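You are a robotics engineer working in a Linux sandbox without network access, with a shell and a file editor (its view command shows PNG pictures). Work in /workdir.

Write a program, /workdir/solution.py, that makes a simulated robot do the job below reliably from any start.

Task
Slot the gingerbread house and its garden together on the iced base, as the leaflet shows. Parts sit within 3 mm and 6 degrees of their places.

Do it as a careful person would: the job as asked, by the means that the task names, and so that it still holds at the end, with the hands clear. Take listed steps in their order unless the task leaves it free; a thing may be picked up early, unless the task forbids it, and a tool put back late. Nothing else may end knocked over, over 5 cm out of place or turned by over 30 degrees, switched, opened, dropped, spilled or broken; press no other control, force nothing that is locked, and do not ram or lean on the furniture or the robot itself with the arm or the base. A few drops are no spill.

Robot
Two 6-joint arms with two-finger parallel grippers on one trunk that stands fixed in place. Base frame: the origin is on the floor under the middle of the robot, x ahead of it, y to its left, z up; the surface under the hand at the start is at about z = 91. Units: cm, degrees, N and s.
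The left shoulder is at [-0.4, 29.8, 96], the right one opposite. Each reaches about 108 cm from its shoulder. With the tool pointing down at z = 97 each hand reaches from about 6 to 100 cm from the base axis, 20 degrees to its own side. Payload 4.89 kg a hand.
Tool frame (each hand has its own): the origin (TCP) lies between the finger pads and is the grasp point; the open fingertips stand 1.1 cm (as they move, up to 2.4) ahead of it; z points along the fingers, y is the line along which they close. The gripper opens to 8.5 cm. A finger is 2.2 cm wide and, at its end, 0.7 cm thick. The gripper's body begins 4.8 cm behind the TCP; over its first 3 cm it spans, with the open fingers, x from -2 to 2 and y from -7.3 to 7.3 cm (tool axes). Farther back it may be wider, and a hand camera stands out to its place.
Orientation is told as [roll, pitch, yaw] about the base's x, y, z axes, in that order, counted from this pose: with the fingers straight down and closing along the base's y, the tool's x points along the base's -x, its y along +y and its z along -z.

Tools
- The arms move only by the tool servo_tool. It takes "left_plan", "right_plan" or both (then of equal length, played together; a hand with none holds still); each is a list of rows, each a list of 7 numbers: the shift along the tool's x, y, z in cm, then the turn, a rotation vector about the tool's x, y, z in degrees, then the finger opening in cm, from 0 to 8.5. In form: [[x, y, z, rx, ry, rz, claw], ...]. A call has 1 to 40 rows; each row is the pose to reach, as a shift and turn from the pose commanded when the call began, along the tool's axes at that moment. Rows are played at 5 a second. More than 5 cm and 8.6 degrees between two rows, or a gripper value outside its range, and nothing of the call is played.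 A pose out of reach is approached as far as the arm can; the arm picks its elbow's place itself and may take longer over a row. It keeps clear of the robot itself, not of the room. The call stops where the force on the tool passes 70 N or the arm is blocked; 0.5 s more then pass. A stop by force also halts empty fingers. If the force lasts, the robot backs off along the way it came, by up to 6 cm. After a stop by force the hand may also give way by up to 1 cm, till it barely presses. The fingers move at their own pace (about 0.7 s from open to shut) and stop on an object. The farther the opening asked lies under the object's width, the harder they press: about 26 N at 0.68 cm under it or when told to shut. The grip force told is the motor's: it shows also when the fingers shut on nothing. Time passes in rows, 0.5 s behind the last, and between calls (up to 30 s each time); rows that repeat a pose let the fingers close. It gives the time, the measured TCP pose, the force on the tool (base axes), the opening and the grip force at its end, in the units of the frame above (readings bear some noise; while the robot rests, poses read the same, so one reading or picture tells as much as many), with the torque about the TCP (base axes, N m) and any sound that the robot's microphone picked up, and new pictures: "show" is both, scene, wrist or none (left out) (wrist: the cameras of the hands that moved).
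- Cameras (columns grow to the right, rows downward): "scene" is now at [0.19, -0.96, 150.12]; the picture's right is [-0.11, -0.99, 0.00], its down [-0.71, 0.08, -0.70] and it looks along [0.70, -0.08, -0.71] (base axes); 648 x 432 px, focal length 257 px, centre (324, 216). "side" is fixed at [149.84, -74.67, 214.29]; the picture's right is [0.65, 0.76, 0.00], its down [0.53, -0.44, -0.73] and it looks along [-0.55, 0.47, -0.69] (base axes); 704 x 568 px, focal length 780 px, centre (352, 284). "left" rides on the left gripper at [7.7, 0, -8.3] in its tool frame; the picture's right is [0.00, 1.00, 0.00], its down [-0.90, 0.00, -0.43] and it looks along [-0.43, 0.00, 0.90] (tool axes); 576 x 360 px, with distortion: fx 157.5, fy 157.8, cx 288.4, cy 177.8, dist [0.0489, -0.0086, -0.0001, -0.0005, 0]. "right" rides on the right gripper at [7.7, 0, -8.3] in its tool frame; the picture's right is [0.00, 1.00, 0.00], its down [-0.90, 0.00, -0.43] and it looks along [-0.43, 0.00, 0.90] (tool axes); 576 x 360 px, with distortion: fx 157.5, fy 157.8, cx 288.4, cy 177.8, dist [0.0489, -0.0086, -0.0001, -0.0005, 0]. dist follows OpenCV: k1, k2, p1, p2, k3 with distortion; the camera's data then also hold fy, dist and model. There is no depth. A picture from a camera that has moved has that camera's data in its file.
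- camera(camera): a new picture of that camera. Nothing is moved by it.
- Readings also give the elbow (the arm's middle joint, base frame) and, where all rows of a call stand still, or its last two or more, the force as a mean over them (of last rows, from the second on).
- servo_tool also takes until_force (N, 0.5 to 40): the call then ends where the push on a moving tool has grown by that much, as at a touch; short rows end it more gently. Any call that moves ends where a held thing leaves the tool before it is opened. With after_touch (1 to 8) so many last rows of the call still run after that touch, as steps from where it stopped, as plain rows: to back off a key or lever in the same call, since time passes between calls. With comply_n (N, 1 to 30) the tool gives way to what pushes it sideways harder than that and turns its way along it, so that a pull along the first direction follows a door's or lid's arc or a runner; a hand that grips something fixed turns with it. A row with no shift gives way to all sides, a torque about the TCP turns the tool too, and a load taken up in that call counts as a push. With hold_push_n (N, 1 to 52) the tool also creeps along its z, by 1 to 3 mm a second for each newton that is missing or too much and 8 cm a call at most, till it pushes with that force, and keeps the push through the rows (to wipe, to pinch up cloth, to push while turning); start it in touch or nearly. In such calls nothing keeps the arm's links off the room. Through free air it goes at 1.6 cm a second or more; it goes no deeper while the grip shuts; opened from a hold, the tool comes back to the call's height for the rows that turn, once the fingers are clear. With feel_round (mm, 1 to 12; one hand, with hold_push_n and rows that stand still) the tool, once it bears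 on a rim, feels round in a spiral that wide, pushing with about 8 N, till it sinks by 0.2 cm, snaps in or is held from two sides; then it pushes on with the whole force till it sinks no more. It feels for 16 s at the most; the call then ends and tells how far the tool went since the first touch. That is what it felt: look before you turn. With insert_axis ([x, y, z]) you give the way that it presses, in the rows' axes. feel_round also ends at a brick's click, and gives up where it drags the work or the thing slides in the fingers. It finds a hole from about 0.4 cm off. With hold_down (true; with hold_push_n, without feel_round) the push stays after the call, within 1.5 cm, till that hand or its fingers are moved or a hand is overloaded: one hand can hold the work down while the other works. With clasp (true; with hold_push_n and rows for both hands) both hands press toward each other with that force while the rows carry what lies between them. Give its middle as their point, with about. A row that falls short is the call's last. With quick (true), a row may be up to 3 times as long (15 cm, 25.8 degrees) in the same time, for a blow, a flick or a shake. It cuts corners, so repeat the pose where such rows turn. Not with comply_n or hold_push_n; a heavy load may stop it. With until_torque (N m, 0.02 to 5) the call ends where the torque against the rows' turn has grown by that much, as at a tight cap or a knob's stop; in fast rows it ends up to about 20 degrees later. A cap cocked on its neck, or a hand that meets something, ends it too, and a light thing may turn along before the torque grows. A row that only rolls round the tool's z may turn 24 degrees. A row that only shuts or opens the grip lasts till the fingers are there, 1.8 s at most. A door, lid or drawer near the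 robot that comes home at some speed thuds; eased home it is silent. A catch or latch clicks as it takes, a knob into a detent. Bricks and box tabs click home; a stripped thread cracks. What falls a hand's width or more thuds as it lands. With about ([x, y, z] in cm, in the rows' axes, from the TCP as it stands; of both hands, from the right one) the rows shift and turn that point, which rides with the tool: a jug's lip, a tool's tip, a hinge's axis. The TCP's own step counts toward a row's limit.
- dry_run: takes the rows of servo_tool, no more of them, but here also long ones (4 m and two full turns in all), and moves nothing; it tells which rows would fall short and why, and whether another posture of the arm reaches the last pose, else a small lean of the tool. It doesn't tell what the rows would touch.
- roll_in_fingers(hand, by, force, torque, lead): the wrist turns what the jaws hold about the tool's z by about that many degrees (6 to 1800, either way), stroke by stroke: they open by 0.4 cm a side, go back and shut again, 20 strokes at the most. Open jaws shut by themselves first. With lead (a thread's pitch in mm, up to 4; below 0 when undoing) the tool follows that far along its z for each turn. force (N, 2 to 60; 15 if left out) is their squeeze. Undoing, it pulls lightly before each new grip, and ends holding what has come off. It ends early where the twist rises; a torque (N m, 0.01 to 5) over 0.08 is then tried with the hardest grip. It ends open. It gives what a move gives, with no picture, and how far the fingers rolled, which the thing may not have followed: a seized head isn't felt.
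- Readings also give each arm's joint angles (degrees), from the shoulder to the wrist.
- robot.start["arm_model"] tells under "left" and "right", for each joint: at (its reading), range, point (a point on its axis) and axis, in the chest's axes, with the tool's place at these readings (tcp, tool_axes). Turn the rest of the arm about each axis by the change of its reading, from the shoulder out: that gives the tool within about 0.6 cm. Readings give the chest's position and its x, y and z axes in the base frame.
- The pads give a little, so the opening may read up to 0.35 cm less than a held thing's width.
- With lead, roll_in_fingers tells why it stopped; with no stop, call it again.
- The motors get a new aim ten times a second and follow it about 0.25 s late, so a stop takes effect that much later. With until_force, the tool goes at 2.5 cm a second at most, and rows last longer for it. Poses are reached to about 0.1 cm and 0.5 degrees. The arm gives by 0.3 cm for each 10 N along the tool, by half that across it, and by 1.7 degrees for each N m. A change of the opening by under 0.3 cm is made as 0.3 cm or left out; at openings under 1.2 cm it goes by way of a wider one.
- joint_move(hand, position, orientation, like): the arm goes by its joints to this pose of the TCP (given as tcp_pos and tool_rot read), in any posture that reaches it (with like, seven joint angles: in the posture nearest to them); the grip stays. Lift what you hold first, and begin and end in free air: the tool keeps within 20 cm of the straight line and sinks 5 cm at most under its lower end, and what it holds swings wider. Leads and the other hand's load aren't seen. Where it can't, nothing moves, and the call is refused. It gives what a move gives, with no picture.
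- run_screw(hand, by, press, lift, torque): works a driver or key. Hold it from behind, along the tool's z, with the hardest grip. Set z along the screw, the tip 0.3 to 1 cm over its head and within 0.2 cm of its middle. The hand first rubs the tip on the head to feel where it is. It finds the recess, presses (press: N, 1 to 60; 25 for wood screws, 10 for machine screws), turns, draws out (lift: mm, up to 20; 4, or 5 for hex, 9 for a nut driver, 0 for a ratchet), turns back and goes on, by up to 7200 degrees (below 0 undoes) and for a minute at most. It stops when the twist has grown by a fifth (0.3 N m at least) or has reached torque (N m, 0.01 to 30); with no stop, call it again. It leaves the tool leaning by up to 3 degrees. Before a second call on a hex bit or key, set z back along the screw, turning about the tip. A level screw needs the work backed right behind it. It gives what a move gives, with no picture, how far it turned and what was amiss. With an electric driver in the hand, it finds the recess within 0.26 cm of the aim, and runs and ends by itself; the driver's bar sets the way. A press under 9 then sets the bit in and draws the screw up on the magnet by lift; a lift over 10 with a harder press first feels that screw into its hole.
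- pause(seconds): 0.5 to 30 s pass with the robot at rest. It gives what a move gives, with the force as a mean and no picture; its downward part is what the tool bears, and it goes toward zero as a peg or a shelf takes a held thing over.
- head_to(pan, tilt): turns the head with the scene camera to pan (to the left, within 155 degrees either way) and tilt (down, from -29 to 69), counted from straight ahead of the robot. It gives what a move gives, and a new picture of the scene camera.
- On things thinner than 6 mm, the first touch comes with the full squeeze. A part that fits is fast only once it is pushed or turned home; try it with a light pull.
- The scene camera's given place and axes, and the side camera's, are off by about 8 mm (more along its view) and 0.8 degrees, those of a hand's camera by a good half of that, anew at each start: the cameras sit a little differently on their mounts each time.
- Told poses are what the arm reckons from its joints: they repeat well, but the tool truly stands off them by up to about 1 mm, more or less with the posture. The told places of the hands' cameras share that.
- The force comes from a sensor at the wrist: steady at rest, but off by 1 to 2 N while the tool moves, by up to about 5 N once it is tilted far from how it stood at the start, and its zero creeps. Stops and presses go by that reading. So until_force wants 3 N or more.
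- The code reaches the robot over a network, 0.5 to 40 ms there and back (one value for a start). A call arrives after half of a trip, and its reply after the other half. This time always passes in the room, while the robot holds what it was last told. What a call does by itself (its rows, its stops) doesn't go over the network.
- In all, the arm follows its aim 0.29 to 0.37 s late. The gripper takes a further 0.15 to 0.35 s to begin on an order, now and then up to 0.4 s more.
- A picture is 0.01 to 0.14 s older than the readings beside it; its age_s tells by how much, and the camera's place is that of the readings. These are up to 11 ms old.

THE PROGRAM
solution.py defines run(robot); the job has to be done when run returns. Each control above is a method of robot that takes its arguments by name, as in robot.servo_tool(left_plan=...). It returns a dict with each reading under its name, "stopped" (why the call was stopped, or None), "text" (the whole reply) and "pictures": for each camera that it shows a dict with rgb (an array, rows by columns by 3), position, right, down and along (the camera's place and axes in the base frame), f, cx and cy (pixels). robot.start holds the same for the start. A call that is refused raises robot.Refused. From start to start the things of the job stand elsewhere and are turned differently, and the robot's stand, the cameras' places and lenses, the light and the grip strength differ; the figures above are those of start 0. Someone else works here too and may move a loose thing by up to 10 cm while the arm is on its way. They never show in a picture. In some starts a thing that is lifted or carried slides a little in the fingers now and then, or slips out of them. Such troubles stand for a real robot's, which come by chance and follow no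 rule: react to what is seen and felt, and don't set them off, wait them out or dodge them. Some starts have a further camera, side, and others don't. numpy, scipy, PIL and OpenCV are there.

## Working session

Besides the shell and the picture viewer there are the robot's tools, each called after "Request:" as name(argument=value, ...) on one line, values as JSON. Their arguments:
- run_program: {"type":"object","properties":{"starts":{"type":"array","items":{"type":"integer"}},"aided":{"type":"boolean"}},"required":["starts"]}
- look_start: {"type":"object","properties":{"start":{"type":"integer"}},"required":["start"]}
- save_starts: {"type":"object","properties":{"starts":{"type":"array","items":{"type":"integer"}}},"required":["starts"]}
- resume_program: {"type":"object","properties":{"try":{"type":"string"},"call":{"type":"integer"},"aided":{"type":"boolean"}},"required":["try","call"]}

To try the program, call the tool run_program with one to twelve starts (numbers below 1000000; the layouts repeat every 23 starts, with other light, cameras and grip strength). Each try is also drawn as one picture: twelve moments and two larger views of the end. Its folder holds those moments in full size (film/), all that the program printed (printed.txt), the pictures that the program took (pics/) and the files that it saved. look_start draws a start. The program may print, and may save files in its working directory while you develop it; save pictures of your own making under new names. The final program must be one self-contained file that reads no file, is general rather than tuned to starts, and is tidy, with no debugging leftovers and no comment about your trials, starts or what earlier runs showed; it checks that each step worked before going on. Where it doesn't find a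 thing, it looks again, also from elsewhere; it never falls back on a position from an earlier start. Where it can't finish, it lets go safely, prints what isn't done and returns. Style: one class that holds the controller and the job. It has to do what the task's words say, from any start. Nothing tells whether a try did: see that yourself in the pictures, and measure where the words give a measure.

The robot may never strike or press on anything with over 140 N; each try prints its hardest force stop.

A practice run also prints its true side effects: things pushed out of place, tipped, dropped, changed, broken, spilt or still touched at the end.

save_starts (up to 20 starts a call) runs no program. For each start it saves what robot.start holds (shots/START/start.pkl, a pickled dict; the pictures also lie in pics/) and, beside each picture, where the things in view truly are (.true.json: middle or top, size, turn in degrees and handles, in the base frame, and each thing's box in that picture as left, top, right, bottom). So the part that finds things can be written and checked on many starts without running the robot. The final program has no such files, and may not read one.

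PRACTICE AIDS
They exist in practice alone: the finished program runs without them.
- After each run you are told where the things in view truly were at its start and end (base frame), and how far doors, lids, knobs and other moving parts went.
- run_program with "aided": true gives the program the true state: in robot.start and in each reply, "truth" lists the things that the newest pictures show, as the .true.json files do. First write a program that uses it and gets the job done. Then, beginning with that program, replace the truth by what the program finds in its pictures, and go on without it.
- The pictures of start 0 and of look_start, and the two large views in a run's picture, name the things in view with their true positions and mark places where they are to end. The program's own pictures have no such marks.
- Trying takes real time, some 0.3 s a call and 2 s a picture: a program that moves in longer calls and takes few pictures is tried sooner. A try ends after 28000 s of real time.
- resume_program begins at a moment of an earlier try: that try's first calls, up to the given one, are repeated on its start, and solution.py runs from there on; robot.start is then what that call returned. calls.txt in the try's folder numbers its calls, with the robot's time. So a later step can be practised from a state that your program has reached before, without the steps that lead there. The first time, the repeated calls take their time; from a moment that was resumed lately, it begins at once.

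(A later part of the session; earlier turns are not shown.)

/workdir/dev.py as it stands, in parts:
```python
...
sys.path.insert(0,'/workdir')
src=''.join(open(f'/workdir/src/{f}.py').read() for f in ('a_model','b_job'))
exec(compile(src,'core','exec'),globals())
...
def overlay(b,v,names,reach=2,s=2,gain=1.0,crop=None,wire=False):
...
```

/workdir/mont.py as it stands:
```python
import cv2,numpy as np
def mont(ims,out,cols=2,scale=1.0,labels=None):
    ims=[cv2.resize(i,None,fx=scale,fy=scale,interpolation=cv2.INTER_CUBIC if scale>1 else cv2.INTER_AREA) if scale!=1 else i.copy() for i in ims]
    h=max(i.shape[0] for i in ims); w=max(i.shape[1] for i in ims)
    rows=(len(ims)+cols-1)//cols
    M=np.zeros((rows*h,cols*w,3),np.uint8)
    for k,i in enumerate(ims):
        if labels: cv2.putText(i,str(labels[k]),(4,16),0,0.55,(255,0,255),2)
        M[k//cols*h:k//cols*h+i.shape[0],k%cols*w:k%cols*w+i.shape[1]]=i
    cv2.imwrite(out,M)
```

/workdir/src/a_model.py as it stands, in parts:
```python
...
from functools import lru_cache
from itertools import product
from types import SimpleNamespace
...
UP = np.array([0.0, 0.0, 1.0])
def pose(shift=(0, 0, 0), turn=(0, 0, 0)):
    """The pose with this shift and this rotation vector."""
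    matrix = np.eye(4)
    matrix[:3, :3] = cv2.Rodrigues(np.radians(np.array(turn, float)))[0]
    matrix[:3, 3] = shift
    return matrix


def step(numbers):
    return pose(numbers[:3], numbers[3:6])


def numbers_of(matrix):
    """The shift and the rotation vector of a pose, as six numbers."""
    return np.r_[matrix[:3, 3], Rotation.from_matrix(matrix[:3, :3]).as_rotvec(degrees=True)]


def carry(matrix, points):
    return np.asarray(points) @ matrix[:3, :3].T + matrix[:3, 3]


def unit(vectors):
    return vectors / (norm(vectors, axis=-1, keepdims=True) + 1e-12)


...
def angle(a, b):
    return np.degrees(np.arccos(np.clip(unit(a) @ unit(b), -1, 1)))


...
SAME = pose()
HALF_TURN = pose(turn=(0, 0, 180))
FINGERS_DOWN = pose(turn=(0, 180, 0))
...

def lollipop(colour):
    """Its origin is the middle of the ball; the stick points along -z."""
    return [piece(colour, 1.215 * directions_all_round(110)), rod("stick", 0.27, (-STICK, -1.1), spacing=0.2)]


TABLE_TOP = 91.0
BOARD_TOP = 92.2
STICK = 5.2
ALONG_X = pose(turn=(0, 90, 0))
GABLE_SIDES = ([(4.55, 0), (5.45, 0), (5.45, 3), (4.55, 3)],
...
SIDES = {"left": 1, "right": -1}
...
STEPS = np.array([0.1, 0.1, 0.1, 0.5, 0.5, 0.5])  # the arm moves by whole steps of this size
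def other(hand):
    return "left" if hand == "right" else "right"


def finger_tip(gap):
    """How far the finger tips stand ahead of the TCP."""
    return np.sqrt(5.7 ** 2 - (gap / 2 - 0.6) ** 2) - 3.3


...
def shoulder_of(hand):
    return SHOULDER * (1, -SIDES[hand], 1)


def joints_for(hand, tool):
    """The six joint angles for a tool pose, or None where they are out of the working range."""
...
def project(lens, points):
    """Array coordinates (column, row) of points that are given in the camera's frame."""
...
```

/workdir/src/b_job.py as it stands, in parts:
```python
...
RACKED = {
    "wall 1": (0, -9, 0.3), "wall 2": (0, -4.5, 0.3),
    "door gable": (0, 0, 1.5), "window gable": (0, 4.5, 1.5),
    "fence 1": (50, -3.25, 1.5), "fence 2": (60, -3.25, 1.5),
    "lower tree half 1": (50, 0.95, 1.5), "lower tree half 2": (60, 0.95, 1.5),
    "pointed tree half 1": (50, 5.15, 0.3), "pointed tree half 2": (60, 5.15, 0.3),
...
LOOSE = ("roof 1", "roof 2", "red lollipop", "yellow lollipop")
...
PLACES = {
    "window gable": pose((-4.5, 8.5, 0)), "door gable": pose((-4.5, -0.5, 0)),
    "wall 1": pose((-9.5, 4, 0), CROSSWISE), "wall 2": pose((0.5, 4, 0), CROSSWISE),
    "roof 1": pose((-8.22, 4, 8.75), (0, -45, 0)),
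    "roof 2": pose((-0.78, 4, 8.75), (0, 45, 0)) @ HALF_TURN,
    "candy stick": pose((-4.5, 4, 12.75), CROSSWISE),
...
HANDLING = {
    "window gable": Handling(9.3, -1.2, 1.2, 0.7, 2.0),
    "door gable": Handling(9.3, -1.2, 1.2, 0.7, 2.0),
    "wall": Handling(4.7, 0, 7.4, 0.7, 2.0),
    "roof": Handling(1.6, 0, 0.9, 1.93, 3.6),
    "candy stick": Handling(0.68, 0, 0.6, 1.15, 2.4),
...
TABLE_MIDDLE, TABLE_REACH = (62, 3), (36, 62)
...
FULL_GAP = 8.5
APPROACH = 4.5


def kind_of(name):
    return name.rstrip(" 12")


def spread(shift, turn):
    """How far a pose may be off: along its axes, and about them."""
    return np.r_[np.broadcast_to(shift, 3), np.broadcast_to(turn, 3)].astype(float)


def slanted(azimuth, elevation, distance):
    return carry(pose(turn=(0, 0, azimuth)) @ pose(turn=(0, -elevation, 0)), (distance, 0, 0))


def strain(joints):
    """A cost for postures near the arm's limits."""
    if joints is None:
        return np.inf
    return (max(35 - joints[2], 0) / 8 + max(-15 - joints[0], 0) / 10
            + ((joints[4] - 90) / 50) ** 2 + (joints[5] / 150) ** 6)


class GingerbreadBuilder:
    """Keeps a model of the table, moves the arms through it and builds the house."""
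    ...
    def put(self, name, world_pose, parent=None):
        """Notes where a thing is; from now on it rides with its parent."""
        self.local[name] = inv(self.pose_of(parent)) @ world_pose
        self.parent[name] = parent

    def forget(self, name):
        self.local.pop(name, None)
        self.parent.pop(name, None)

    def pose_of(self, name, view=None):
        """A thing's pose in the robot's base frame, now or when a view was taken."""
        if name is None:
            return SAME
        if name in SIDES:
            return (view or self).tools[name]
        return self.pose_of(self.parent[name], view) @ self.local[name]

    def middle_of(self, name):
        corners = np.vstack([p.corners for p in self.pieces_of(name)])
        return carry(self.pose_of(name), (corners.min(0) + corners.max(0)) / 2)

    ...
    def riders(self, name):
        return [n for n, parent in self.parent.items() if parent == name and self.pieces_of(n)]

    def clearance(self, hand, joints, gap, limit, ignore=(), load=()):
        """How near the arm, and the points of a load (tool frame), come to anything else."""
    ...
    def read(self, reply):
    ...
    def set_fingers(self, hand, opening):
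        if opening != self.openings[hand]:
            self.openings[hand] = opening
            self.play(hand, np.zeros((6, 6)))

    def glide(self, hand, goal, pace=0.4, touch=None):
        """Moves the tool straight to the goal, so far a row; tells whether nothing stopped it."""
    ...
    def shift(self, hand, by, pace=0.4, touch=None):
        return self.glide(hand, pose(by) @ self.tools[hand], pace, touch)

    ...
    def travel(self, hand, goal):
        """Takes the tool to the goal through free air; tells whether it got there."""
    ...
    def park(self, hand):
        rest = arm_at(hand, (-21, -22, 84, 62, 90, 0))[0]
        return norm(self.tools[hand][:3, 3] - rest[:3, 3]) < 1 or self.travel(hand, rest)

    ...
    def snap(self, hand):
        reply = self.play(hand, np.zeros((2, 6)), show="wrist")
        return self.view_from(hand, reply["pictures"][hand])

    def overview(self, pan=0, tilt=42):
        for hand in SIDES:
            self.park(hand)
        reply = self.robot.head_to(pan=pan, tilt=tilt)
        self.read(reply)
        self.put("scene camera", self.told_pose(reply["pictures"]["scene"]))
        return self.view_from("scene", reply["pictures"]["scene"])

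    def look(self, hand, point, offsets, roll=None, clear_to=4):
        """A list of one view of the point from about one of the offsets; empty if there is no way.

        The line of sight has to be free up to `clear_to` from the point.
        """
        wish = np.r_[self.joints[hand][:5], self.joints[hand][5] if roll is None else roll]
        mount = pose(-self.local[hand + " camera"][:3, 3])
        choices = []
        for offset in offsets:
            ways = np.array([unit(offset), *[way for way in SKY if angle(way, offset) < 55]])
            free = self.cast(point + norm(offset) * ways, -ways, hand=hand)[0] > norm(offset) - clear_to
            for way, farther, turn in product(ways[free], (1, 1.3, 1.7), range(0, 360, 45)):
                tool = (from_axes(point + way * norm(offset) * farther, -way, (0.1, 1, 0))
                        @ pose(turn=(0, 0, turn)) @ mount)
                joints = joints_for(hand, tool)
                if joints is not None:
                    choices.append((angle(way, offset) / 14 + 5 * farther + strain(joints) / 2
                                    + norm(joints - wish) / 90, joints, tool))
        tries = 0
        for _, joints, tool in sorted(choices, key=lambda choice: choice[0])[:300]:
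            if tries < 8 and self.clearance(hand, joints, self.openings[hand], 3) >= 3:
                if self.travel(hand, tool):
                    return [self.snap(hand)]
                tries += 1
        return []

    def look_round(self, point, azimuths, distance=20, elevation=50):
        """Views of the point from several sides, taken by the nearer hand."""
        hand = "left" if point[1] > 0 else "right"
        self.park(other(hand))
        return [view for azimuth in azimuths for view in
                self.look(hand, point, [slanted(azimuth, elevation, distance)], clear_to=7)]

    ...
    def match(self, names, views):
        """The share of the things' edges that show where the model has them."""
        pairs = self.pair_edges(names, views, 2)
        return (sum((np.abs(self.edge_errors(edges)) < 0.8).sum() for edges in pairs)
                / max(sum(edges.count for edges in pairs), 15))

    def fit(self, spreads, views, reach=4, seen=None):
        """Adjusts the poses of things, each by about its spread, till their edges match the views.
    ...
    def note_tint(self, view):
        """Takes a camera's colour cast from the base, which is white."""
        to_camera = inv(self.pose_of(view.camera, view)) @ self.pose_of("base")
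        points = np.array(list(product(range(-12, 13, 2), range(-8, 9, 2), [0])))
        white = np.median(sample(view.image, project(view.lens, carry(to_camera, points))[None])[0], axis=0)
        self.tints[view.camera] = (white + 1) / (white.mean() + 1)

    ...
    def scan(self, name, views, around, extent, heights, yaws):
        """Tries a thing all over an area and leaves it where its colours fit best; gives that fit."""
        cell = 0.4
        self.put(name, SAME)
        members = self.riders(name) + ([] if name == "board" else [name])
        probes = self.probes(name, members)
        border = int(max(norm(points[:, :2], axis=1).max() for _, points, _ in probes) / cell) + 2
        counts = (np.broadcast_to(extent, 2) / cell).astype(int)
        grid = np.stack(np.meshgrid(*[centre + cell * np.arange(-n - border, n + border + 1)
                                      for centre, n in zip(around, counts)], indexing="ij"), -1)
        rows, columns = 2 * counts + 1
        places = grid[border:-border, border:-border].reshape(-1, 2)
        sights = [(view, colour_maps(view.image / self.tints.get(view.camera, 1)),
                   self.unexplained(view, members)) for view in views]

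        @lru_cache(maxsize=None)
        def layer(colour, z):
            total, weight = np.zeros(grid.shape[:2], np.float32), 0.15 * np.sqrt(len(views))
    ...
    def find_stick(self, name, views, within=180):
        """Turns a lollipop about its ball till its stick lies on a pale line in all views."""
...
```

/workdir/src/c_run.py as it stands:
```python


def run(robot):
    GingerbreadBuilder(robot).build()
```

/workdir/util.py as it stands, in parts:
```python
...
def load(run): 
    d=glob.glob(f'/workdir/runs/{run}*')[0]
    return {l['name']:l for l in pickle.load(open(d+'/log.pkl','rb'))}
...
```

```bash
cd /workdir && cat > src/b2_job.py <<'EOF'

    # ------------------------------------------------------------ finding the things

    def survey(self):
        """Finds everything on the table and measures how the hands' cameras are mounted."""
        view = self.overview()
        self.put("board", SAME)
        for name, place in RACKED.items():
            self.put(name, pose(place), "board")
        self.scan("board", [view], (72, 34), (22, 28), [BOARD_TOP], np.arange(-115, -64, 1.5))
        self.scan("base", [view], (56, 5), (24, 32), [BASE_TOP], np.arange(0, 360, 3))
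        self.scan("leaflet", [self.overview(tilt=30)], (90, 34), (16, 30), [TABLE_TOP], [-90])
        if not (self.calibrate("left") and self.calibrate("right") and self.locate_board()):
            return False
        self.note_tint(self.overview())
        for name in LOOSE:
            self.locate(name)
        return True

    def calibrate(self, hand):
        """Measures the camera's place on the hand from views of the base all round."""
        camera = hand + " camera"
        spreads = {"base": spread(1, 3), camera: spread(0.5, 0.5)}
        told = self.local[camera]
        self.park(other(hand))
        for _ in range(3):
            self.local[camera] = told
            views = self.look(hand, self.middle_of("base"), [(0, 0, 27)], 0)
            if not self.recognise_base(views):
                self.scan("base", [self.overview()], TABLE_MIDDLE, TABLE_REACH, [BASE_TOP],
                          np.arange(0, 360, 3))
                continue
            for azimuth, roll in ((180, 90), (90, 140), (0, 20), (-90, -70), (0, -140)):
                elevation = 90 if roll == -140 else 63
                views += self.look(hand, self.middle_of("base"), [slanted(azimuth, elevation, 24)], roll)
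            self.fit(spreads, views, 12, ["base"])
            self.fit(spreads, views, 2, ["base", hand])
            if len(views) > 3 and min(self.match(["base"], [view]) for view in views) > 0.5:
                self.note_tint(views[0])
                return True
        return False

    def recognise_base(self, views):
        """Measures the base in views of the spot where it was; tells whether they show it."""
        seen = ["base", *self.riders("base")]
        before = self.local["base"]
        for reach, loose in ((4, spread(0.2, 0.4)), (12, spread(1, 3)), (7, spread(2, 4))):
            self.local["base"] = before
            if reach == 7:
                self.scan("base", views, before[:2, 3], 13, [BASE_TOP], yaw_of(before) + np.arange(-44, 45, 2))
            self.fit({"base": loose}, views, reach, seen)
            if self.match(["base"], views) > 0.55:
                return True
        self.local["base"] = before
        return False

    def locate_board(self):
        """Measures where the board stands by the parts in its racks."""
        for turn in (0, 40, -40):
            before = self.pose_of("board")
            views = [view for rack in ((0, -2, 5), (55, -2, 4))
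                     for view in self.look_round(carry(before, rack), (turn + 150, turn + 260), 27, 60)]
            self.scan("board", views, before[:2, 3], 12, [BOARD_TOP], yaw_of(before) + np.arange(-9, 9, 0.7))
            self.fit({"board": spread((1, 1, 0.02), (0.05, 0.05, 1))}, views, 7, self.riders("board"))
            if self.match(self.riders("board"), views) > 0.35:
                return True
        return False

    def search(self, name, thorough):
        """Looks for a part all over the table and notes the likeliest place."""
        views = [self.overview()]
        for y, x in product((38, 8, -10, -38), (45, 78)) if thorough else ():
            views += self.look_round((x, y, BOARD_TOP), [180], 32, 80)
        self.scan_for(name, views, TABLE_MIDDLE, TABLE_REACH, 10)

    def scan_for(self, name, views, around, extent, yaw_step):
        if "lollipop" in name:
            return self.scan(name, views, around, extent, np.arange(92, 98, 0.5), [0])
        return self.scan(name, views, around, extent, (91.5, 92, 92.5), np.arange(0, 180, yaw_step))

    def recognise(self, name, views):
        """Measures a part in views of the spot where it was; tells whether they show it."""
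        if self.parent[name] == "base":
            if not self.recognise_base(views):
                return False
            self.fit({name: spread(0.3, 3)}, views, 4)
        elif self.parent[name] == "board":
            self.fit({name: spread((0.1, 0.05, 0.05), 0.3)}, views, 2)
        else:
            if self.scan_for(name, views, self.middle_of(name), 13, 3) < 0.25:
                return False
            if "lollipop" in name:
                self.fit({name: spread(0.5, 0.01)}, views, 4)
                self.find_stick(name, views)
            self.fit({name: spread(0.7, 6)}, views, 7)
        return self.match([name], views) > 0.35

    def locate(self, name):
        """Measures a part from close by, and searches the table if it isn't where it was."""
        for attempt in range(5):
            if name not in self.local:
                self.search(name, thorough=attempt > 0)
            middle, first = self.middle_of(name), yaw_of(self.pose_of(name)) - 90 + 50 * attempt
            if self.recognise(name, self.look_round(middle, first + np.array([0, 120, 240]))):
                if norm(self.middle_of(name) - middle) < 4:
                    return True
            elif self.parent[name] is None or attempt > 1:
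                self.forget(name)
            elif self.parent[name] == "board":
                self.locate_board()
        return False

    def is_placed(self, name):
        middle = carry(inv(self.pose_of(name)), self.middle_of(name))
        now, place = inv(self.pose_of("base")) @ self.pose_of(name), PLACES[name]
        if "lollipop" in name or "candy" in name:
            axis = 2 if "lollipop" in name else 0
            turn = min(angle(now[:3, axis], sign * place[:3, axis]) for sign in (1, -1))
        else:
            turn = min(norm(numbers_of(inv(now) @ place @ twin)[3:]) for twin in (SAME, HALF_TURN))
        return norm(carry(now, middle) - carry(place, middle)) < 0.28 and turn < 5.5

    # ------------------------------------------------------------ choosing a hold

    def holds(self, name):
        """Ways to hold a part: a cost, and the tool's pose in the part's frame."""
        how = HANDLING[kind_of(name)]
        if "lollipop" in name or "roof" in name:
            frame = SAME if "roof" in name else inv(self.pose_of(name)) @ pose(self.pose_of(name)[:3, 3])
            spots = [(0, frame @ pose((0, 0, how.pinch), (0, 0, turn))) for turn in range(0, 360, 15)]
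            leans = range(-45, 61, 15)
        else:
            rolls = (0, 20, -20) if "candy" in name else (0,)
            asides = (0, 0.6, -0.6, 1.2, -1.2) if "fence" in name or "wall" in name else (0,)
            spots = [(abs(aside) + abs(roll) / 10 + 4 * rise,
                      pose(turn=(roll, 0, 0)) @ pose((aside, 0, how.pinch + rise), (0, 0, turn)))
                     for roll, aside, rise, turn in product(rolls, asides, (0, 0.15), (0, 180))]
            leans = range(-40, 41, 10)
        for (cost, spot), lean in product(spots, leans):
            sine = np.sin(np.radians(lean))
            hold = (spot @ pose(turn=(0, lean, 0)) @ FINGERS_DOWN
                    @ pose((0.6 * sine, 0, 0.95 - 0.35 * abs(sine) - finger_tip(how.width))))
            if "lollipop" not in name or (abs(hold[2, 1]) < 0.45 and hold[2, 2] < 0.3):
                yield cost + abs(lean) / 15, hold

    def seats(self, name):
        """The poses that a part may take in its place, which all look alike, each with a cost."""
        if "lollipop" in name:
            return [(0, pose(turn=(0, 0, turn))) for turn in range(0, 360, 15)]
        rolls = (0, 20, -20) if "candy" in name else (0,)
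        return [(turn / 400, pose(turn=(0, 0, turn)) @ pose(turn=(roll, 0, 0)))
                for turn, roll in product((0, 180), rolls)]

    def over_place(self, name, seat, height, aside=(0, 0)):
        """The pose of a part that is so high over its place."""
        return self.pose_of("base") @ PLACES[name] @ pose((*aside, height)) @ seat

    def pick_poses(self, name, hold):
        grasp = self.pose_of(name) @ hold
        return [grasp, grasp @ pose((0, 0, -APPROACH)), pose(LIFT * UP) @ grasp]

    def place_poses(self, name, hold, seat):
        tool = self.over_place(name, seat, 0) @ hold
        return [tool, tool @ pose((0, 0, -APPROACH)),
                self.over_place(name, seat, HANDLING[kind_of(name)].entry + HOVER) @ hold]

    @staticmethod
    def effort(hand, tools):
        """A cost for working at these tool poses; endless where one is out of reach."""
        cost = angle(tools[0][:3, 2], -UP) ** 2 / 1500 + norm(tools[0][:3, 3] - shoulder_of(hand)) / 30
        worst = 0
        for tool in tools:
            if np.isfinite(worst):
                worst = max(worst, strain(joints_for(hand, tool)))
        return cost + worst

    def has_room(self, hand, name, tools):
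        """Whether the open hand is clear of everything but the part at these poses and between."""
        between = [tools[0] @ step(share * numbers_of(inv(tools[0]) @ tool))
                   for tool in tools[1:] for share in (0.3, 0.6, 1)]
        for tool in [tools[0], *between]:
            joints = joints_for(hand, tool)
            if joints is None or self.clearance(hand, joints, HANDLING[kind_of(name)].opening,
                                                0.1, ignore=[name]) < 0.1:
                return False
        return True

    def seats_for(self, hand, name, hold):
        """The seats that the hand reaches with this hold, each with its cost, the best first."""
        choices = [(cost + self.effort(hand, self.place_poses(name, hold, seat)), seat)
                   for cost, seat in self.seats(name)]
        return sorted((choice for choice in choices if np.isfinite(choice[0])), key=lambda choice: choice[0])

    def choose(self, name):
        """Hands and holds that both get the part and bring it to its place, the best first."""
        for hand in SIDES:
            self.park(hand)
        choices = []
        for hand, (cost, hold) in product(SIDES, self.holds(name)):
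            cost += self.effort(hand, self.pick_poses(name, hold))
            if np.isfinite(cost) and self.has_room(hand, name, self.pick_poses(name, hold)[:1]):
                choices += [(cost + more, hand, hold, seat) for more, seat in self.seats_for(hand, name, hold)]
        for _, hand, hold, seat in sorted(choices, key=lambda choice: choice[0]):
            if (self.has_room(hand, name, self.place_poses(name, hold, seat))
                    and self.has_room(hand, name, self.pick_poses(name, hold))):
                yield hand, hold

    # ------------------------------------------------------------ picking and placing

    def holds_part(self, hand, name):
        return abs(self.gaps[hand] - HANDLING[kind_of(name)].width) < 0.3

    def let_go(self, hand, name, parent=None):
        """Opens the fingers and draws them back from the part."""
        self.put(name, self.pose_of(name), parent)
        self.set_fingers(hand, HANDLING[kind_of(name)].opening)
        self.shift(hand, -APPROACH * self.tools[hand][:3, 2])

    def pick(self, hand, name, hold):
        """Takes the part with the hand that stands ready over it; tells whether it holds it."""
        view, before = self.snap(hand), self.local[name]
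        self.fit({name: spread(0.05, 0.2)}, [view], 2)
        if self.match([name], [view]) < 0.25:
            self.local[name] = before
            return False
        ready = self.tools[hand]
        if not self.glide(hand, self.pose_of(name) @ hold, 0.15, TOUCH):
            self.glide(hand, ready)
            return False
        self.set_fingers(hand, 0)
        if not self.holds_part(hand, name):
            self.let_go(hand, name, self.parent[name])
            return False
        self.put(name, self.tools[hand] @ inv(hold), hand)
        self.shift(hand, LIFT * UP, 0.15)
        return self.holds_part(hand, name)

    def measure_held(self, hand, name, views, reach):
        """Measures the held part and the base in the same views; tells whether they show both."""
        watcher = other(hand) + " camera"
        mount = self.local[watcher]
        if not self.recognise_base(views):
            return False
        if "lollipop" in name:
            loose = spread((0.3, 0.03, 0.3), 5)
        elif "roof" in name:
            loose = spread((0.3, 0.05, 0.3), 3)
        else:
            loose = spread((0.3, 0.03, 0.3), (0.5, 3, 0.5))
        self.fit({name: loose, "base": spread(0.1, 0.2), watcher: spread(0.08, 0.15)}, views, reach,
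                 [name, "base", *self.riders("base")])
        found = self.match([name], views) > 0.35
        self.local[watcher] = mount
        return found

    def align(self, hand, name, wanted):
        """Brings the held part's lowest end to where it is wanted, as near as whole steps allow."""
        foot = (0, 0, HANDLING[kind_of(name)].foot)
        weights = np.array([1 if "lollipop" in name else 0.4, 1, 0.08])
        nudges = np.array(list(product(range(-2, 3), repeat=3))) * STEPS[:3]
        for _ in range(6):
            aim = inv(self.tools[hand]) @ wanted
            turn = numbers_of(aim @ inv(self.local[name]))[3:]
            options = []
            for extra in product((0, 1, -1), (0, 1, -1), (0,)):
                whole = (np.round(turn / STEPS[3:]) + extra) * STEPS[3:]
                need = carry(aim, foot) - carry(pose(turn=whole) @ self.local[name], foot)
                shifts = np.round(need / STEPS[:3]) * STEPS[:3] + nudges
                misses = norm((need - shifts) @ aim[:3, :3] * weights, axis=1) + 0.01 * norm(shifts, axis=1)
                options.append((np.hypot(misses.min(), 0.025 * norm(whole - turn)) + 0.006 * whole.any(),
                                np.r_[shifts[misses.argmin()], whole]))
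            move = min(options, key=lambda option: option[0])[1]
            if norm(move) < 0.01:
                return
            self.glide(hand, self.tools[hand] @ step(move))

    def lower(self, hand, name, seat):
        """Lowers the held part till it bears on something; gives how high it is over its place."""
        place = self.over_place(name, SAME, 0)
        way, at_rest = place[:3, 2], self.forces[hand]

        def height():
            return (self.pose_of(name)[:3, 3] - place[:3, 3]) @ way

        for _ in range(5):
            if self.shift(hand, -(height() + 0.25) * way, 0.07, TOUCH):
                break
            if (self.forces[hand] - at_rest) @ way > TOUCH:
                break
        return height()

    def place(self, hand, name):
        """Brings the held part into its place; tells whether it went in."""
        how, watcher = HANDLING[kind_of(name)], other(hand)
        hold = inv(self.local[name])
        for _, seat in self.seats_for(hand, name, hold):
            tools = self.place_poses(name, hold, seat)
            if self.has_room(hand, name, tools) and self.travel(hand, tools[2]):
                break
        else:
            return False
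        foot, facing = carry(self.pose_of(name), (0, 0, how.foot)), yaw_of(self.over_place(name, SAME, 0))
        views = [view for azimuth in (facing + 55, facing + 125) for view in self.look(
            watcher, foot, [slanted(azimuth + turn, 25, 18) for turn in (0, 180)])]
        if not self.measure_held(hand, name, views + [self.snap(hand)], 12):
            return False
        joints = joints_for(hand, tools[0])
        watching = self.clearance(hand, joints, how.opening, 2, ignore=list(self.local)) >= 2
        if not watching:
            self.park(watcher)
        for aside in TRIES:
            aside = np.array(aside) + ((0.12, 0) if "roof" in name else 0)
            self.glide(hand, self.over_place(name, seat, how.entry + 0.5, aside) @ inv(self.local[name]))
            views = [self.snap(side) for side in SIDES if side == hand or watching]
            if not self.measure_held(hand, name, views, 4):
                return False
            self.align(hand, name, self.over_place(name, seat, how.entry + 0.5, aside))
            height = self.lower(hand, name, seat)
            if height < 0.35:
                self.let_go(hand, name, "base")
                return True
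            self.shift(hand, (how.entry + 0.5 - height) * self.over_place(name, SAME, 0)[:3, 2], 0.15)
        return False

    def assemble(self, name):
        """Brings one part to its place; tells whether it was then seen there."""
        for _ in range(5):
            if not self.locate(name):
                return False
            if self.is_placed(name):
                return True
            for hand, hold in islice(self.choose(name), 12):
                self.set_fingers(hand, HANDLING[kind_of(name)].opening)
                if self.travel(hand, self.pick_poses(name, hold)[1]):
                    if self.pick(hand, name, hold) and not self.place(hand, name):
                        return False
                    break
        return False

    def build(self):
        left = list(PLACES)
        if self.survey():
            while left and self.assemble(left[0]):
                left.pop(0)
        for hand in SIDES:
            self.park(hand)
        print("Not done: " + ", ".join(left) if left else "The house and its garden are complete.")
EOF
python3 - <<'EOF'
s=open('/workdir/src/b_job.py').read()
s=s.replace('''APPROACH = 4.5
''','''APPROACH, LIFT, HOVER = 4.5, 3.2, 2.2
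TOUCH = 3.5
TRIES = [(0, 0), (0, 0.05), (0, -0.05), (0, 0.1), (0, -0.1)]
''')
s=s.replace('''def slanted(''','''def yaw_of(matrix):
    return np.degrees(np.arctan2(matrix[1, 0], matrix[0, 0]))


def slanted(''')
s=s.replace("for centre, n in zip(around, counts)]","for centre, n in zip(around[:2], counts)]")
s=s.replace("ways = np.array([unit(offset), *","ways = np.array([unit(np.array(offset, float)), *")
s=s.replace("        for offset in offsets:\n","        for offset in np.array(offsets, float):\n").replace("unit(np.array(offset, float))","unit(offset)")
open('/workdir/src/b_job.py','w').write(s)
s=open('/workdir/src/a_model.py').read()
s=s.replace("from itertools import product","from itertools import islice, product").replace("BOARD_TOP = 92.2\n","BOARD_TOP = 92.2\nBASE_TOP = 94.6\n")
open('/workdir/src/a_model.py','w').write(s)
EOF
sed -i 's#src/b_job.py src/c_run.py#src/b_job.py src/b2_job.py src/c_run.py#g' mk
sed -i "s#('a_model','b_job')#('a_model','b_job','b2_job')#" dev.py
cat > src/z_debug.py <<'EOF'


import pickle, time, traceback, copy
np.set_printoptions(suppress=True, precision=2, linewidth=170)
LOG = open('log.txt', 'w'); SNAPS = []; STATE = dict(calls=0, t=0, truth={}, depth=0)
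def log(*a): print('%3d %6.1f' % (STATE['calls'], STATE['t']), ' ' * STATE['depth'], *a, file=LOG, flush=True)
class Spy:
    def __init__(self, robot): self.robot = robot; self.start = robot.start; self.Refused = robot.Refused
    def __getattr__(self, k):
        def call(**kw):
            r = getattr(self.robot, k)(**kw); STATE['calls'] += 1; STATE['t'] = r['t']
            for p in (r.get('pictures') or {}).values(): p['call'] = STATE['calls']
            if r.get('truth'): STATE['truth'] = r['truth']
            if r['stopped']: log('STOP', r['stopped'][:110])
            return r
        return call
def traced(name, show):
    inner = getattr(GingerbreadBuilder, name)
    def outer(self, *a, **k):
        before = (dict(self.local), dict(self.parent)); t = time.process_time(); STATE['depth'] += 1
        r = inner(self, *a, **k); STATE['depth'] -= 1
        text = show(self, r, *a, **k)
        if text is not None:
            views = [x for x in a if isinstance(x, list) and x and isinstance(x[0], SimpleNamespace)]
            tag = ''
            if views and name in ('recognise', 'measure_held', 'recognise_base', 'scan'):
                light = [SimpleNamespace(**dict(vars(v), image=None)) for v in views[0]]
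                SNAPS.append(dict(what=name, args=[x for x in a if isinstance(x, str)], views=light, before=before, after=(dict(self.local), dict(self.parent)), tints=dict(self.tints), truth=STATE['truth']))
                tag = '#%d' % (len(SNAPS) - 1)
            log(name + tag, *[x for x in a if isinstance(x, str)], text, '(%.0fs)' % (time.process_time() - t) if time.process_time() - t > 4 else '')
        return r
    setattr(GingerbreadBuilder, name, outer)
def where(s, n):
    if n not in s.local: return 'unknown'
    p = s.parent[n]
    if p == 'base': return 'off place %s' % min((numbers_of(inv(PLACES[n]) @ s.local[n] @ inv(t)) for _, t in s.seats(n)), key=lambda x: norm(x[3:]))
    if p == 'board': return 'off rack %s' % numbers_of(inv(pose(RACKED[n])) @ s.local[n])
    T = s.pose_of(n); return 'mid %s yaw %.1f tilt %.1f' % (s.middle_of(n), yaw_of(T), angle(T[:3, 2], UP))
def shares(s, names, views): return [round(float(s.match(names, [v])), 2) for v in views]
traced('scan', lambda s, r, n, *a: '%.2f %s' % (r, where(s, n)))
traced('find_stick', lambda s, r, n, *a: '%.3f %s' % (r, where(s, n)))
traced('calibrate', lambda s, r, h: '%s %s' % (r, where(s, 'base')))
traced('locate_board', lambda s, r: '%s %s' % (r, numbers_of(s.pose_of('board'))))
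traced('recognise_base', lambda s, r, v: '%s %s %s' % (r, where(s, 'base'), shares(s, ['base'], v)))
traced('recognise', lambda s, r, n, v: '%s %s %s' % (r, where(s, n), shares(s, [n], v)))
HOLD = {}
def picked(s, r, h, n, hold):
    HOLD[n] = hold; return '%s gap %.2f lean %.0f joints %s F %s' % (r, s.gaps[h], angle(s.tools[h][:3, 2], -UP), s.joints[h].round(), s.forces[h])
traced('pick', picked)
traced('measure_held', lambda s, r, h, n, v, reach: '%s slip %s %s' % (r, numbers_of(s.local[n] @ HOLD[n]), shares(s, [n], v)))
traced('align', lambda s, r, h, n, w: 'foot %s turn %s F %s' % (carry(inv(w) @ s.pose_of(n), (0, 0, HANDLING[kind_of(n)].foot)) - (0, 0, HANDLING[kind_of(n)].foot), numbers_of(inv(w) @ s.pose_of(n))[3:], s.forces[h]))
traced('lower', lambda s, r, h, n, *a: 'height %.2f F %s gap %.2f' % (r, s.forces[h], s.gaps[h]))
traced('travel', lambda s, r, h, g: None if r else 'FAILED to %s' % g[:3, 3])
traced('look', lambda s, r, h, p, *a, **k: None if r else 'NONE at %s' % np.array(p))
traced('place', lambda s, r, h, n: '%s lean %.0f joints %s' % (r, angle(s.tools[h][:3, 2], -UP), s.joints[h].round()))
traced('assemble', lambda s, r, n: '==== %s' % r)
def run(robot):
    b = GingerbreadBuilder(Spy(robot))
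    try: b.build()
    except Exception: log(traceback.format_exc()); print(traceback.format_exc()[-600:])
    pickle.dump(dict(snaps=SNAPS, start=robot.start), open('snaps.pkl', 'wb'))
    print('cpu %.0f' % time.process_time())
EOF
./mk
```

```text
(no output)
```

Request:
run_program(starts=[12], aided=true)

```text
start 12: the program ran to its end; ended at 444 s after 153 calls; force stops 0; side effects: ginger gable back is still touched; picture: runs/011_start12/film.png
truly, at the start (base frame, cm): iced base middle [59.2, 13.2, 93.4], turned -81.0 degrees; window gable middle [69.5, 42.5, 99.1], turned -81.0 degrees; door gable middle [65.0, 41.9, 99.1], turned -81.0 degrees; gingerbread wall middle [60.6, 41.2, 95.5], turned -81.0 degrees; gingerbread roof middle [40.8, 35.6, 93.5], turned 87.0 degrees; gingerbread wall middle [56.1, 40.5, 95.5], turned -81.0 degrees; gingerbread roof middle [48.3, -11.4, 93.5], turned 112.0 degrees; candy stick middle [60.9, -14.4, 93.6], turned 9.0 degrees; lower tree half middle [73.4, -7.4, 96.9], turned -81.0 degrees; lower tree half middle [74.9, -17.3, 96.9], turned -81.0 degrees; pointed tree half middle [77.6, -6.8, 97.4], turned -81.0 degrees; pointed tree half middle [79.1, -16.7, 97.4], turned -81.0 degrees; gingerbread fence middle [69.3, -8.1, 94.8], turned -81.0 degrees; gingerbread fence middle [70.8, -18.0, 94.8], turned -81.0 degrees; red lollipop middle [64.0, -22.6, 93.0], turned 5.0 degrees; yellow lollipop middle [76.1, 3.7, 93.0], turned -94.0 degrees
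truly, at the end (base frame, cm): iced base middle [59.2, 13.2, 93.4], turned -82.0 degrees; window gable middle [37.6, 39.8, 124.2], turned 21.0 degrees; door gable middle [65.0, 41.9, 99.1], turned -81.0 degrees; gingerbread wall middle [60.6, 41.2, 95.5], turned -81.0 degrees; gingerbread roof middle [40.8, 35.6, 93.5], turned 87.0 degrees; gingerbread wall middle [56.1, 40.5, 95.5], turned -81.0 degrees; gingerbread roof middle [48.3, -11.4, 93.5], turned 112.0 degrees; candy stick middle [60.9, -14.4, 93.6], turned 9.0 degrees; lower tree half middle [73.4, -7.4, 96.9], turned -81.0 degrees; lower tree half middle [74.9, -17.3, 96.9], turned -81.0 degrees; pointed tree half middle [77.6, -6.8, 97.4], turned -81.0 degrees; pointed tree half middle [79.1, -16.7, 97.4], turned -81.0 degrees; gingerbread fence middle [69.3, -8.1, 94.8], turned -81.0 degrees; gingerbread fence middle [70.8, -18.0, 94.8], turned -81.0 degrees; red lollipop middle [64.0, -22.6, 93.0], turned 5.0 degrees; yellow lollipop middle [76.1, 3.7, 93.0], turned -94.0 degrees
Not done: window gable, door gable, wall 1, wall 2, roof 1, roof 2, candy stick, lower tree half 1, lower tree half 2, pointed tree half 1, pointed tree half 2, red lollipop, yellow lollipop, fence 1, fence 2
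cpu 33
```

```bash
cd /workdir && cat runs/011_start12/log.txt
```

```text
  3    8.3  scan#0 board 0.44 mid [60.96 15.36 92.7 ] yaw -83.5 tilt 0.0 
  3    8.3  scan#1 base 0.64 mid [58.4  13.   93.41] yaw -81.0 tilt 0.0 
  4   10.4  scan#2 leaflet 0.39 mid [ 88.92  36.4  104.35] yaw -90.0 tilt 0.0 
  6   17.0   recognise_base#3 True mid [58.84 13.67 93.06] yaw -81.0 tilt 0.2 [1.0] 
 16   47.3  calibrate left True mid [59.2  13.2  93.42] yaw -81.4 tilt 0.1 
 20   65.3   recognise_base#4 True mid [59.53 12.7  93.18] yaw -81.8 tilt 0.1 [1.0] 
 31   94.2  calibrate right True mid [59.24 13.17 93.44] yaw -81.7 tilt 0.0 
 42  132.2   scan#5 board 0.58 mid [60.5  13.61 92.7 ] yaw -82.0 tilt 0.0 
 42  132.2  locate_board True [ 64.99  41.87  92.17  -0.07   0.03 -81.41] 
 45  141.7  scan#6 roof 1 0.76 mid [40.  35.  93.4] yaw 90.0 tilt 0.0 
 51  160.3   scan#7 roof 1 0.85 mid [40.8 35.8 93.4] yaw 84.0 tilt 0.0 
 51  160.3  recognise#8 roof 1 True mid [40.79 35.66 93.46] yaw 86.9 tilt 0.2 [0.96, 0.89, 0.78] 
 53  168.0  scan#9 roof 2 0.75 mid [ 48.  -11.   93.4] yaw 110.0 tilt 0.0 
 59  187.1   scan#10 roof 2 0.83 mid [ 48.4 -11.4  93.4] yaw 114.0 tilt 0.0 
 59  187.1  recognise#11 roof 2 True mid [ 48.39 -11.37  93.44] yaw 112.2 tilt 0.3 [0.96, 0.7, 0.81] 
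 61  193.5  scan#12 red lollipop 0.61 mid [ 64.81 -24.19  90.  ] yaw 0.0 tilt 0.0 
 68  214.8   scan#13 red lollipop 0.81 mid [ 64.41 -24.59  91.5 ] yaw 0.0 tilt 0.0 
 68  214.8   find_stick red lollipop 0.232 mid [ 64.06 -22.62  93.17] yaw 4.2 tilt 84.0 
 68  214.8  recognise#14 red lollipop True mid [ 64.04 -22.65  93.03] yaw 3.5 tilt 80.6 [0.72, 0.73, 0.84] 
 70  221.3  scan#15 yellow lollipop 0.25 mid [72.81  4.61 91.5 ] yaw 0.0 tilt 0.0 
 76  243.7   scan#16 yellow lollipop 0.78 mid [74.01  3.81 91.5 ] yaw 0.0 tilt 0.0 
 76  243.7   find_stick yellow lollipop 0.232 mid [76.15  3.73 93.05] yaw 22.3 tilt 81.0 
 76  243.7  recognise#17 yellow lollipop True mid [76.11  3.76 93.03] yaw 17.7 tilt 79.4 [0.79, 0.86, 0.71] 
 83  266.0   recognise#18 window gable True off rack [-0.    0.04 -0.    0.02  0.01 -0.01] [0.89, 0.56, 0.43] 
 90  296.0   pick left window gable True gap 0.67 lean 0 joints [-13.  18.  79.  97.  90. -94.] F [ 0.13 -0.35 -1.23] 
 91  300.9     travel right FAILED to [ 60.79  18.96 107.45] (4s)
 91  300.9     travel right FAILED to [ 51.75  25.02 100.47] (4s)
 91  300.9     travel right FAILED to [ 51.79  17.47 103.89] 
 97  336.4     recognise_base#19 True mid [59.23 13.19 93.41] yaw -81.6 tilt 0.1 [0.96, 1.0, 1.0] 
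 97  336.4    measure_held#20 left window gable True slip [-0.13 -0.02  0.04 -0.64  0.28 -0.15] [0.63, 0.65, 0.5] 
 97  336.4    travel right FAILED to [ 37.59 -39.77 129.6 ] 
 99  340.1     recognise_base#21 True mid [59.24 13.19 93.42] yaw -81.4 tilt 0.1 [1.0] 
 99  340.1    measure_held#22 left window gable True slip [ 0.11 -0.03  0.19 -0.2  -1.84 -0.11] [0.77] 
101  342.9    align left window gable foot [ 0.02 -0.01 -0.  ] turn [ 0.47  0.08 -0.13] F [ 0.24  0.29 -1.05] 
102  346.9     STOP stopped in row 17 (left hand): the force on the tool changed by as much as was asked; the commanded pose now l
103  348.3     STOP stopped in row 5 (left hand): the force on the tool changed by as much as was asked; the commanded pose now li
104  349.8     STOP stopped in row 5 (left hand): the force on the tool changed by as much as was asked; the commanded pose now li
105  351.4     STOP stopped in row 5 (left hand): the force on the tool changed by as much as was asked; the commanded pose now li
106  353.0     STOP stopped in row 5 (left hand): the force on the tool changed by as much as was asked; the commanded pose now li
106  353.0    lower left window gable height 0.85 F [0.5 0.3 1.6] gap 0.67 
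109  357.4     recognise_base#23 True mid [59.25 13.23 93.44] yaw -81.4 tilt 0.2 [0.99] 
109  357.4    measure_held#24 left window gable True slip [ 0.19 -0.02  0.31 -0.04 -2.41  0.05] [0.8] 
113  362.5    align left window gable foot [0.04 0.05 0.03] turn [ 0.19 -0.03  0.2 ] F [ 0.32  0.13 -1.33] 
114  366.7     STOP stopped in row 18 (left hand): the force on the tool changed by as much as was asked; the commanded pose now l
115  367.8     STOP stopped in row 3 (left hand): the force on the tool changed by as much as was asked; the commanded pose now li
116  369.3     STOP stopped in row 5 (left hand): the force on the tool changed by as much as was asked; the commanded pose now li
117  370.8     STOP stopped in row 5 (left hand): the force on the tool changed by as much as was asked; the commanded pose now li
118  372.4     STOP stopped in row 5 (left hand): the force on the tool changed by as much as was asked; the commanded pose now li
118  372.4    lower left window gable height 0.68 F [0.4 0.1 0.9] gap 0.67 
121  377.1     recognise_base#25 True mid [59.23 13.2  93.43] yaw -81.3 tilt 0.2 [1.0] 
121  377.1    measure_held#26 left window gable True slip [ 0.16 -0.03  0.34  0.01 -2.45  0.03] [0.82] 
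122  378.5    align left window gable foot [-0.    0.01 -0.01] turn [ 0.21 -0.03  0.17] F [ 0.45  0.06 -1.17] 
123  382.7     STOP stopped in row 18 (left hand): the force on the tool changed by as much as was asked; the commanded pose now l
124  383.7     STOP stopped in row 3 (left hand): the force on the tool changed by as much as was asked; the commanded pose now li
125  385.1     STOP stopped in row 4 (left hand): the force on the tool changed by as much as was asked; the commanded pose now li
126  386.8     STOP stopped in row 5 (left hand): the force on the tool changed by as much as was asked; the commanded pose now li
127  388.2     STOP stopped in row 5 (left hand): the force on the tool changed by as much as was asked; the commanded pose now li
127  388.2    lower left window gable height 0.69 F [0.3 0.2 1.3] gap 0.67 
130  392.9     recognise_base#27 True mid [59.26 13.2  93.48] yaw -81.4 tilt 0.3 [0.99] 
130  392.9    measure_held#28 left window gable True slip [ 0.16 -0.03  0.32  0.02 -2.4   0.04] [0.86] 
131  394.3    align left window gable foot [ 0.01 -0.   -0.02] turn [0.11 0.04 0.21] F [ 0.24  0.17 -1.07] 
132  398.5     STOP stopped in row 18 (left hand): the force on the tool changed by as much as was asked; the commanded pose now l
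133  399.4     STOP stopped in row 2 (left hand): the force on the tool changed by as much as was asked; the commanded pose now li
134  400.9     STOP stopped in row 4 (left hand): the force on the tool changed by as much as was asked; the commanded pose now li
135  402.3     STOP stopped in row 4 (left hand): the force on the tool changed by as much as was asked; the commanded pose now li
136  403.8     STOP stopped in row 5 (left hand): the force on the tool changed by as much as was asked; the commanded pose now li
136  403.8    lower left window gable height 0.64 F [0.3 0.7 1. ] gap 0.67 
139  408.6     recognise_base#29 True mid [59.26 13.21 93.48] yaw -81.4 tilt 0.3 [1.0] 
139  408.6    measure_held#30 left window gable True slip [ 0.2  -0.02  0.54  0.05 -3.5   0.1 ] [0.82] 
145  416.1    align left window gable foot [-0.06  0.05 -0.03] turn [-0.24  0.03  0.14] F [ 0.38  0.65 -0.96] 
146  421.4     STOP stopped in row 24 (left hand): the force on the tool changed by as much as was asked; the commanded pose now l
147  422.8     STOP stopped in row 4 (left hand): the force on the tool changed by as much as was asked; the commanded pose now li
148  424.2     STOP stopped in row 4 (left hand): the force on the tool changed by as much as was asked; the commanded pose now li
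149  425.7     STOP stopped in row 5 (left hand): the force on the tool changed by as much as was asked; the commanded pose now li
150  427.2     STOP stopped in row 5 (left hand): the force on the tool changed by as much as was asked; the commanded pose now li
150  427.2    lower left window gable height 0.39 F [0.4 0.5 0.8] gap 0.67 
151  430.0   place left window gable False lean 4 joints [ 10.  21.  74.  94.  93. -71.] (16s)
151  430.0  assemble window gable ==== False (17s)
```

```bash
cd /workdir && cat >> dev.py <<'EOF'
_cache={}
def snap(run,i,when='after'):
    if run not in _cache: _cache[run]=pickle.load(open(glob.glob(f'/workdir/runs/{run}')[0]+'/snaps.pkl','rb'))
    d=_cache[run]; s=d['snaps'][i]
    b=GingerbreadBuilder(SimpleNamespace(start=d['start'])); b.local,b.parent=map(dict,s[when]); b.tints=s['tints']
    for v in s['views']: v.image=v.lens['rgb'].astype(np.float32)
    if s['views']: b.tools=dict(s['views'][-1].tools); b.gaps=dict(s['views'][-1].gaps); b.joints={h:joints_for(h,b.tools[h]) for h in SIDES}
    return b,s['views'],s
def around(b,v,names,centre,crop=130,s=4,gain=1.2,reach=2,wire=False):
    im=overlay(b,v,names,reach,s,gain,None,wire)
    c=((project(v.lens,carry(inv(b.pose_of(v.camera,v)),centre))+.5)*s).astype(int); h=crop*s//2
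    c=np.clip(c,0,im.shape[1::-1])
    return cv2.copyMakeBorder(im,h,h,h,h,0)[c[1]:c[1]+2*h,c[0]:c[0]+2*h]
def mid(b,n,v): return carry(b.pose_of(n,v)@inv(b.pose_of(n)),b.middle_of(n))
EOF
cat > sv.py <<'EOF'
from dev import *
run=sys.argv[1]; ims=[]; lab=[]
crop=int(sys.argv[2]); s=max(2,round(600/crop))
for i in sys.argv[3:]:
    b,V,S=snap(run,int(i.rstrip('w'))); n=S['args'][-1] if S['args'] else 'base'
    for v in V:
        ims.append(around(b,v,[n,'base'] if S['what']=='measure_held' else [n],mid(b,n,v),crop,s,wire=i.endswith('w'))); lab.append(f"{i} {n} {v.camera[0]}{v.lens['call']}")
mont(ims,'pics/a.png',3,1,lab)
EOF
python3 sv.py 011_start12 200 20 22 30
```

```text
(no output)
```

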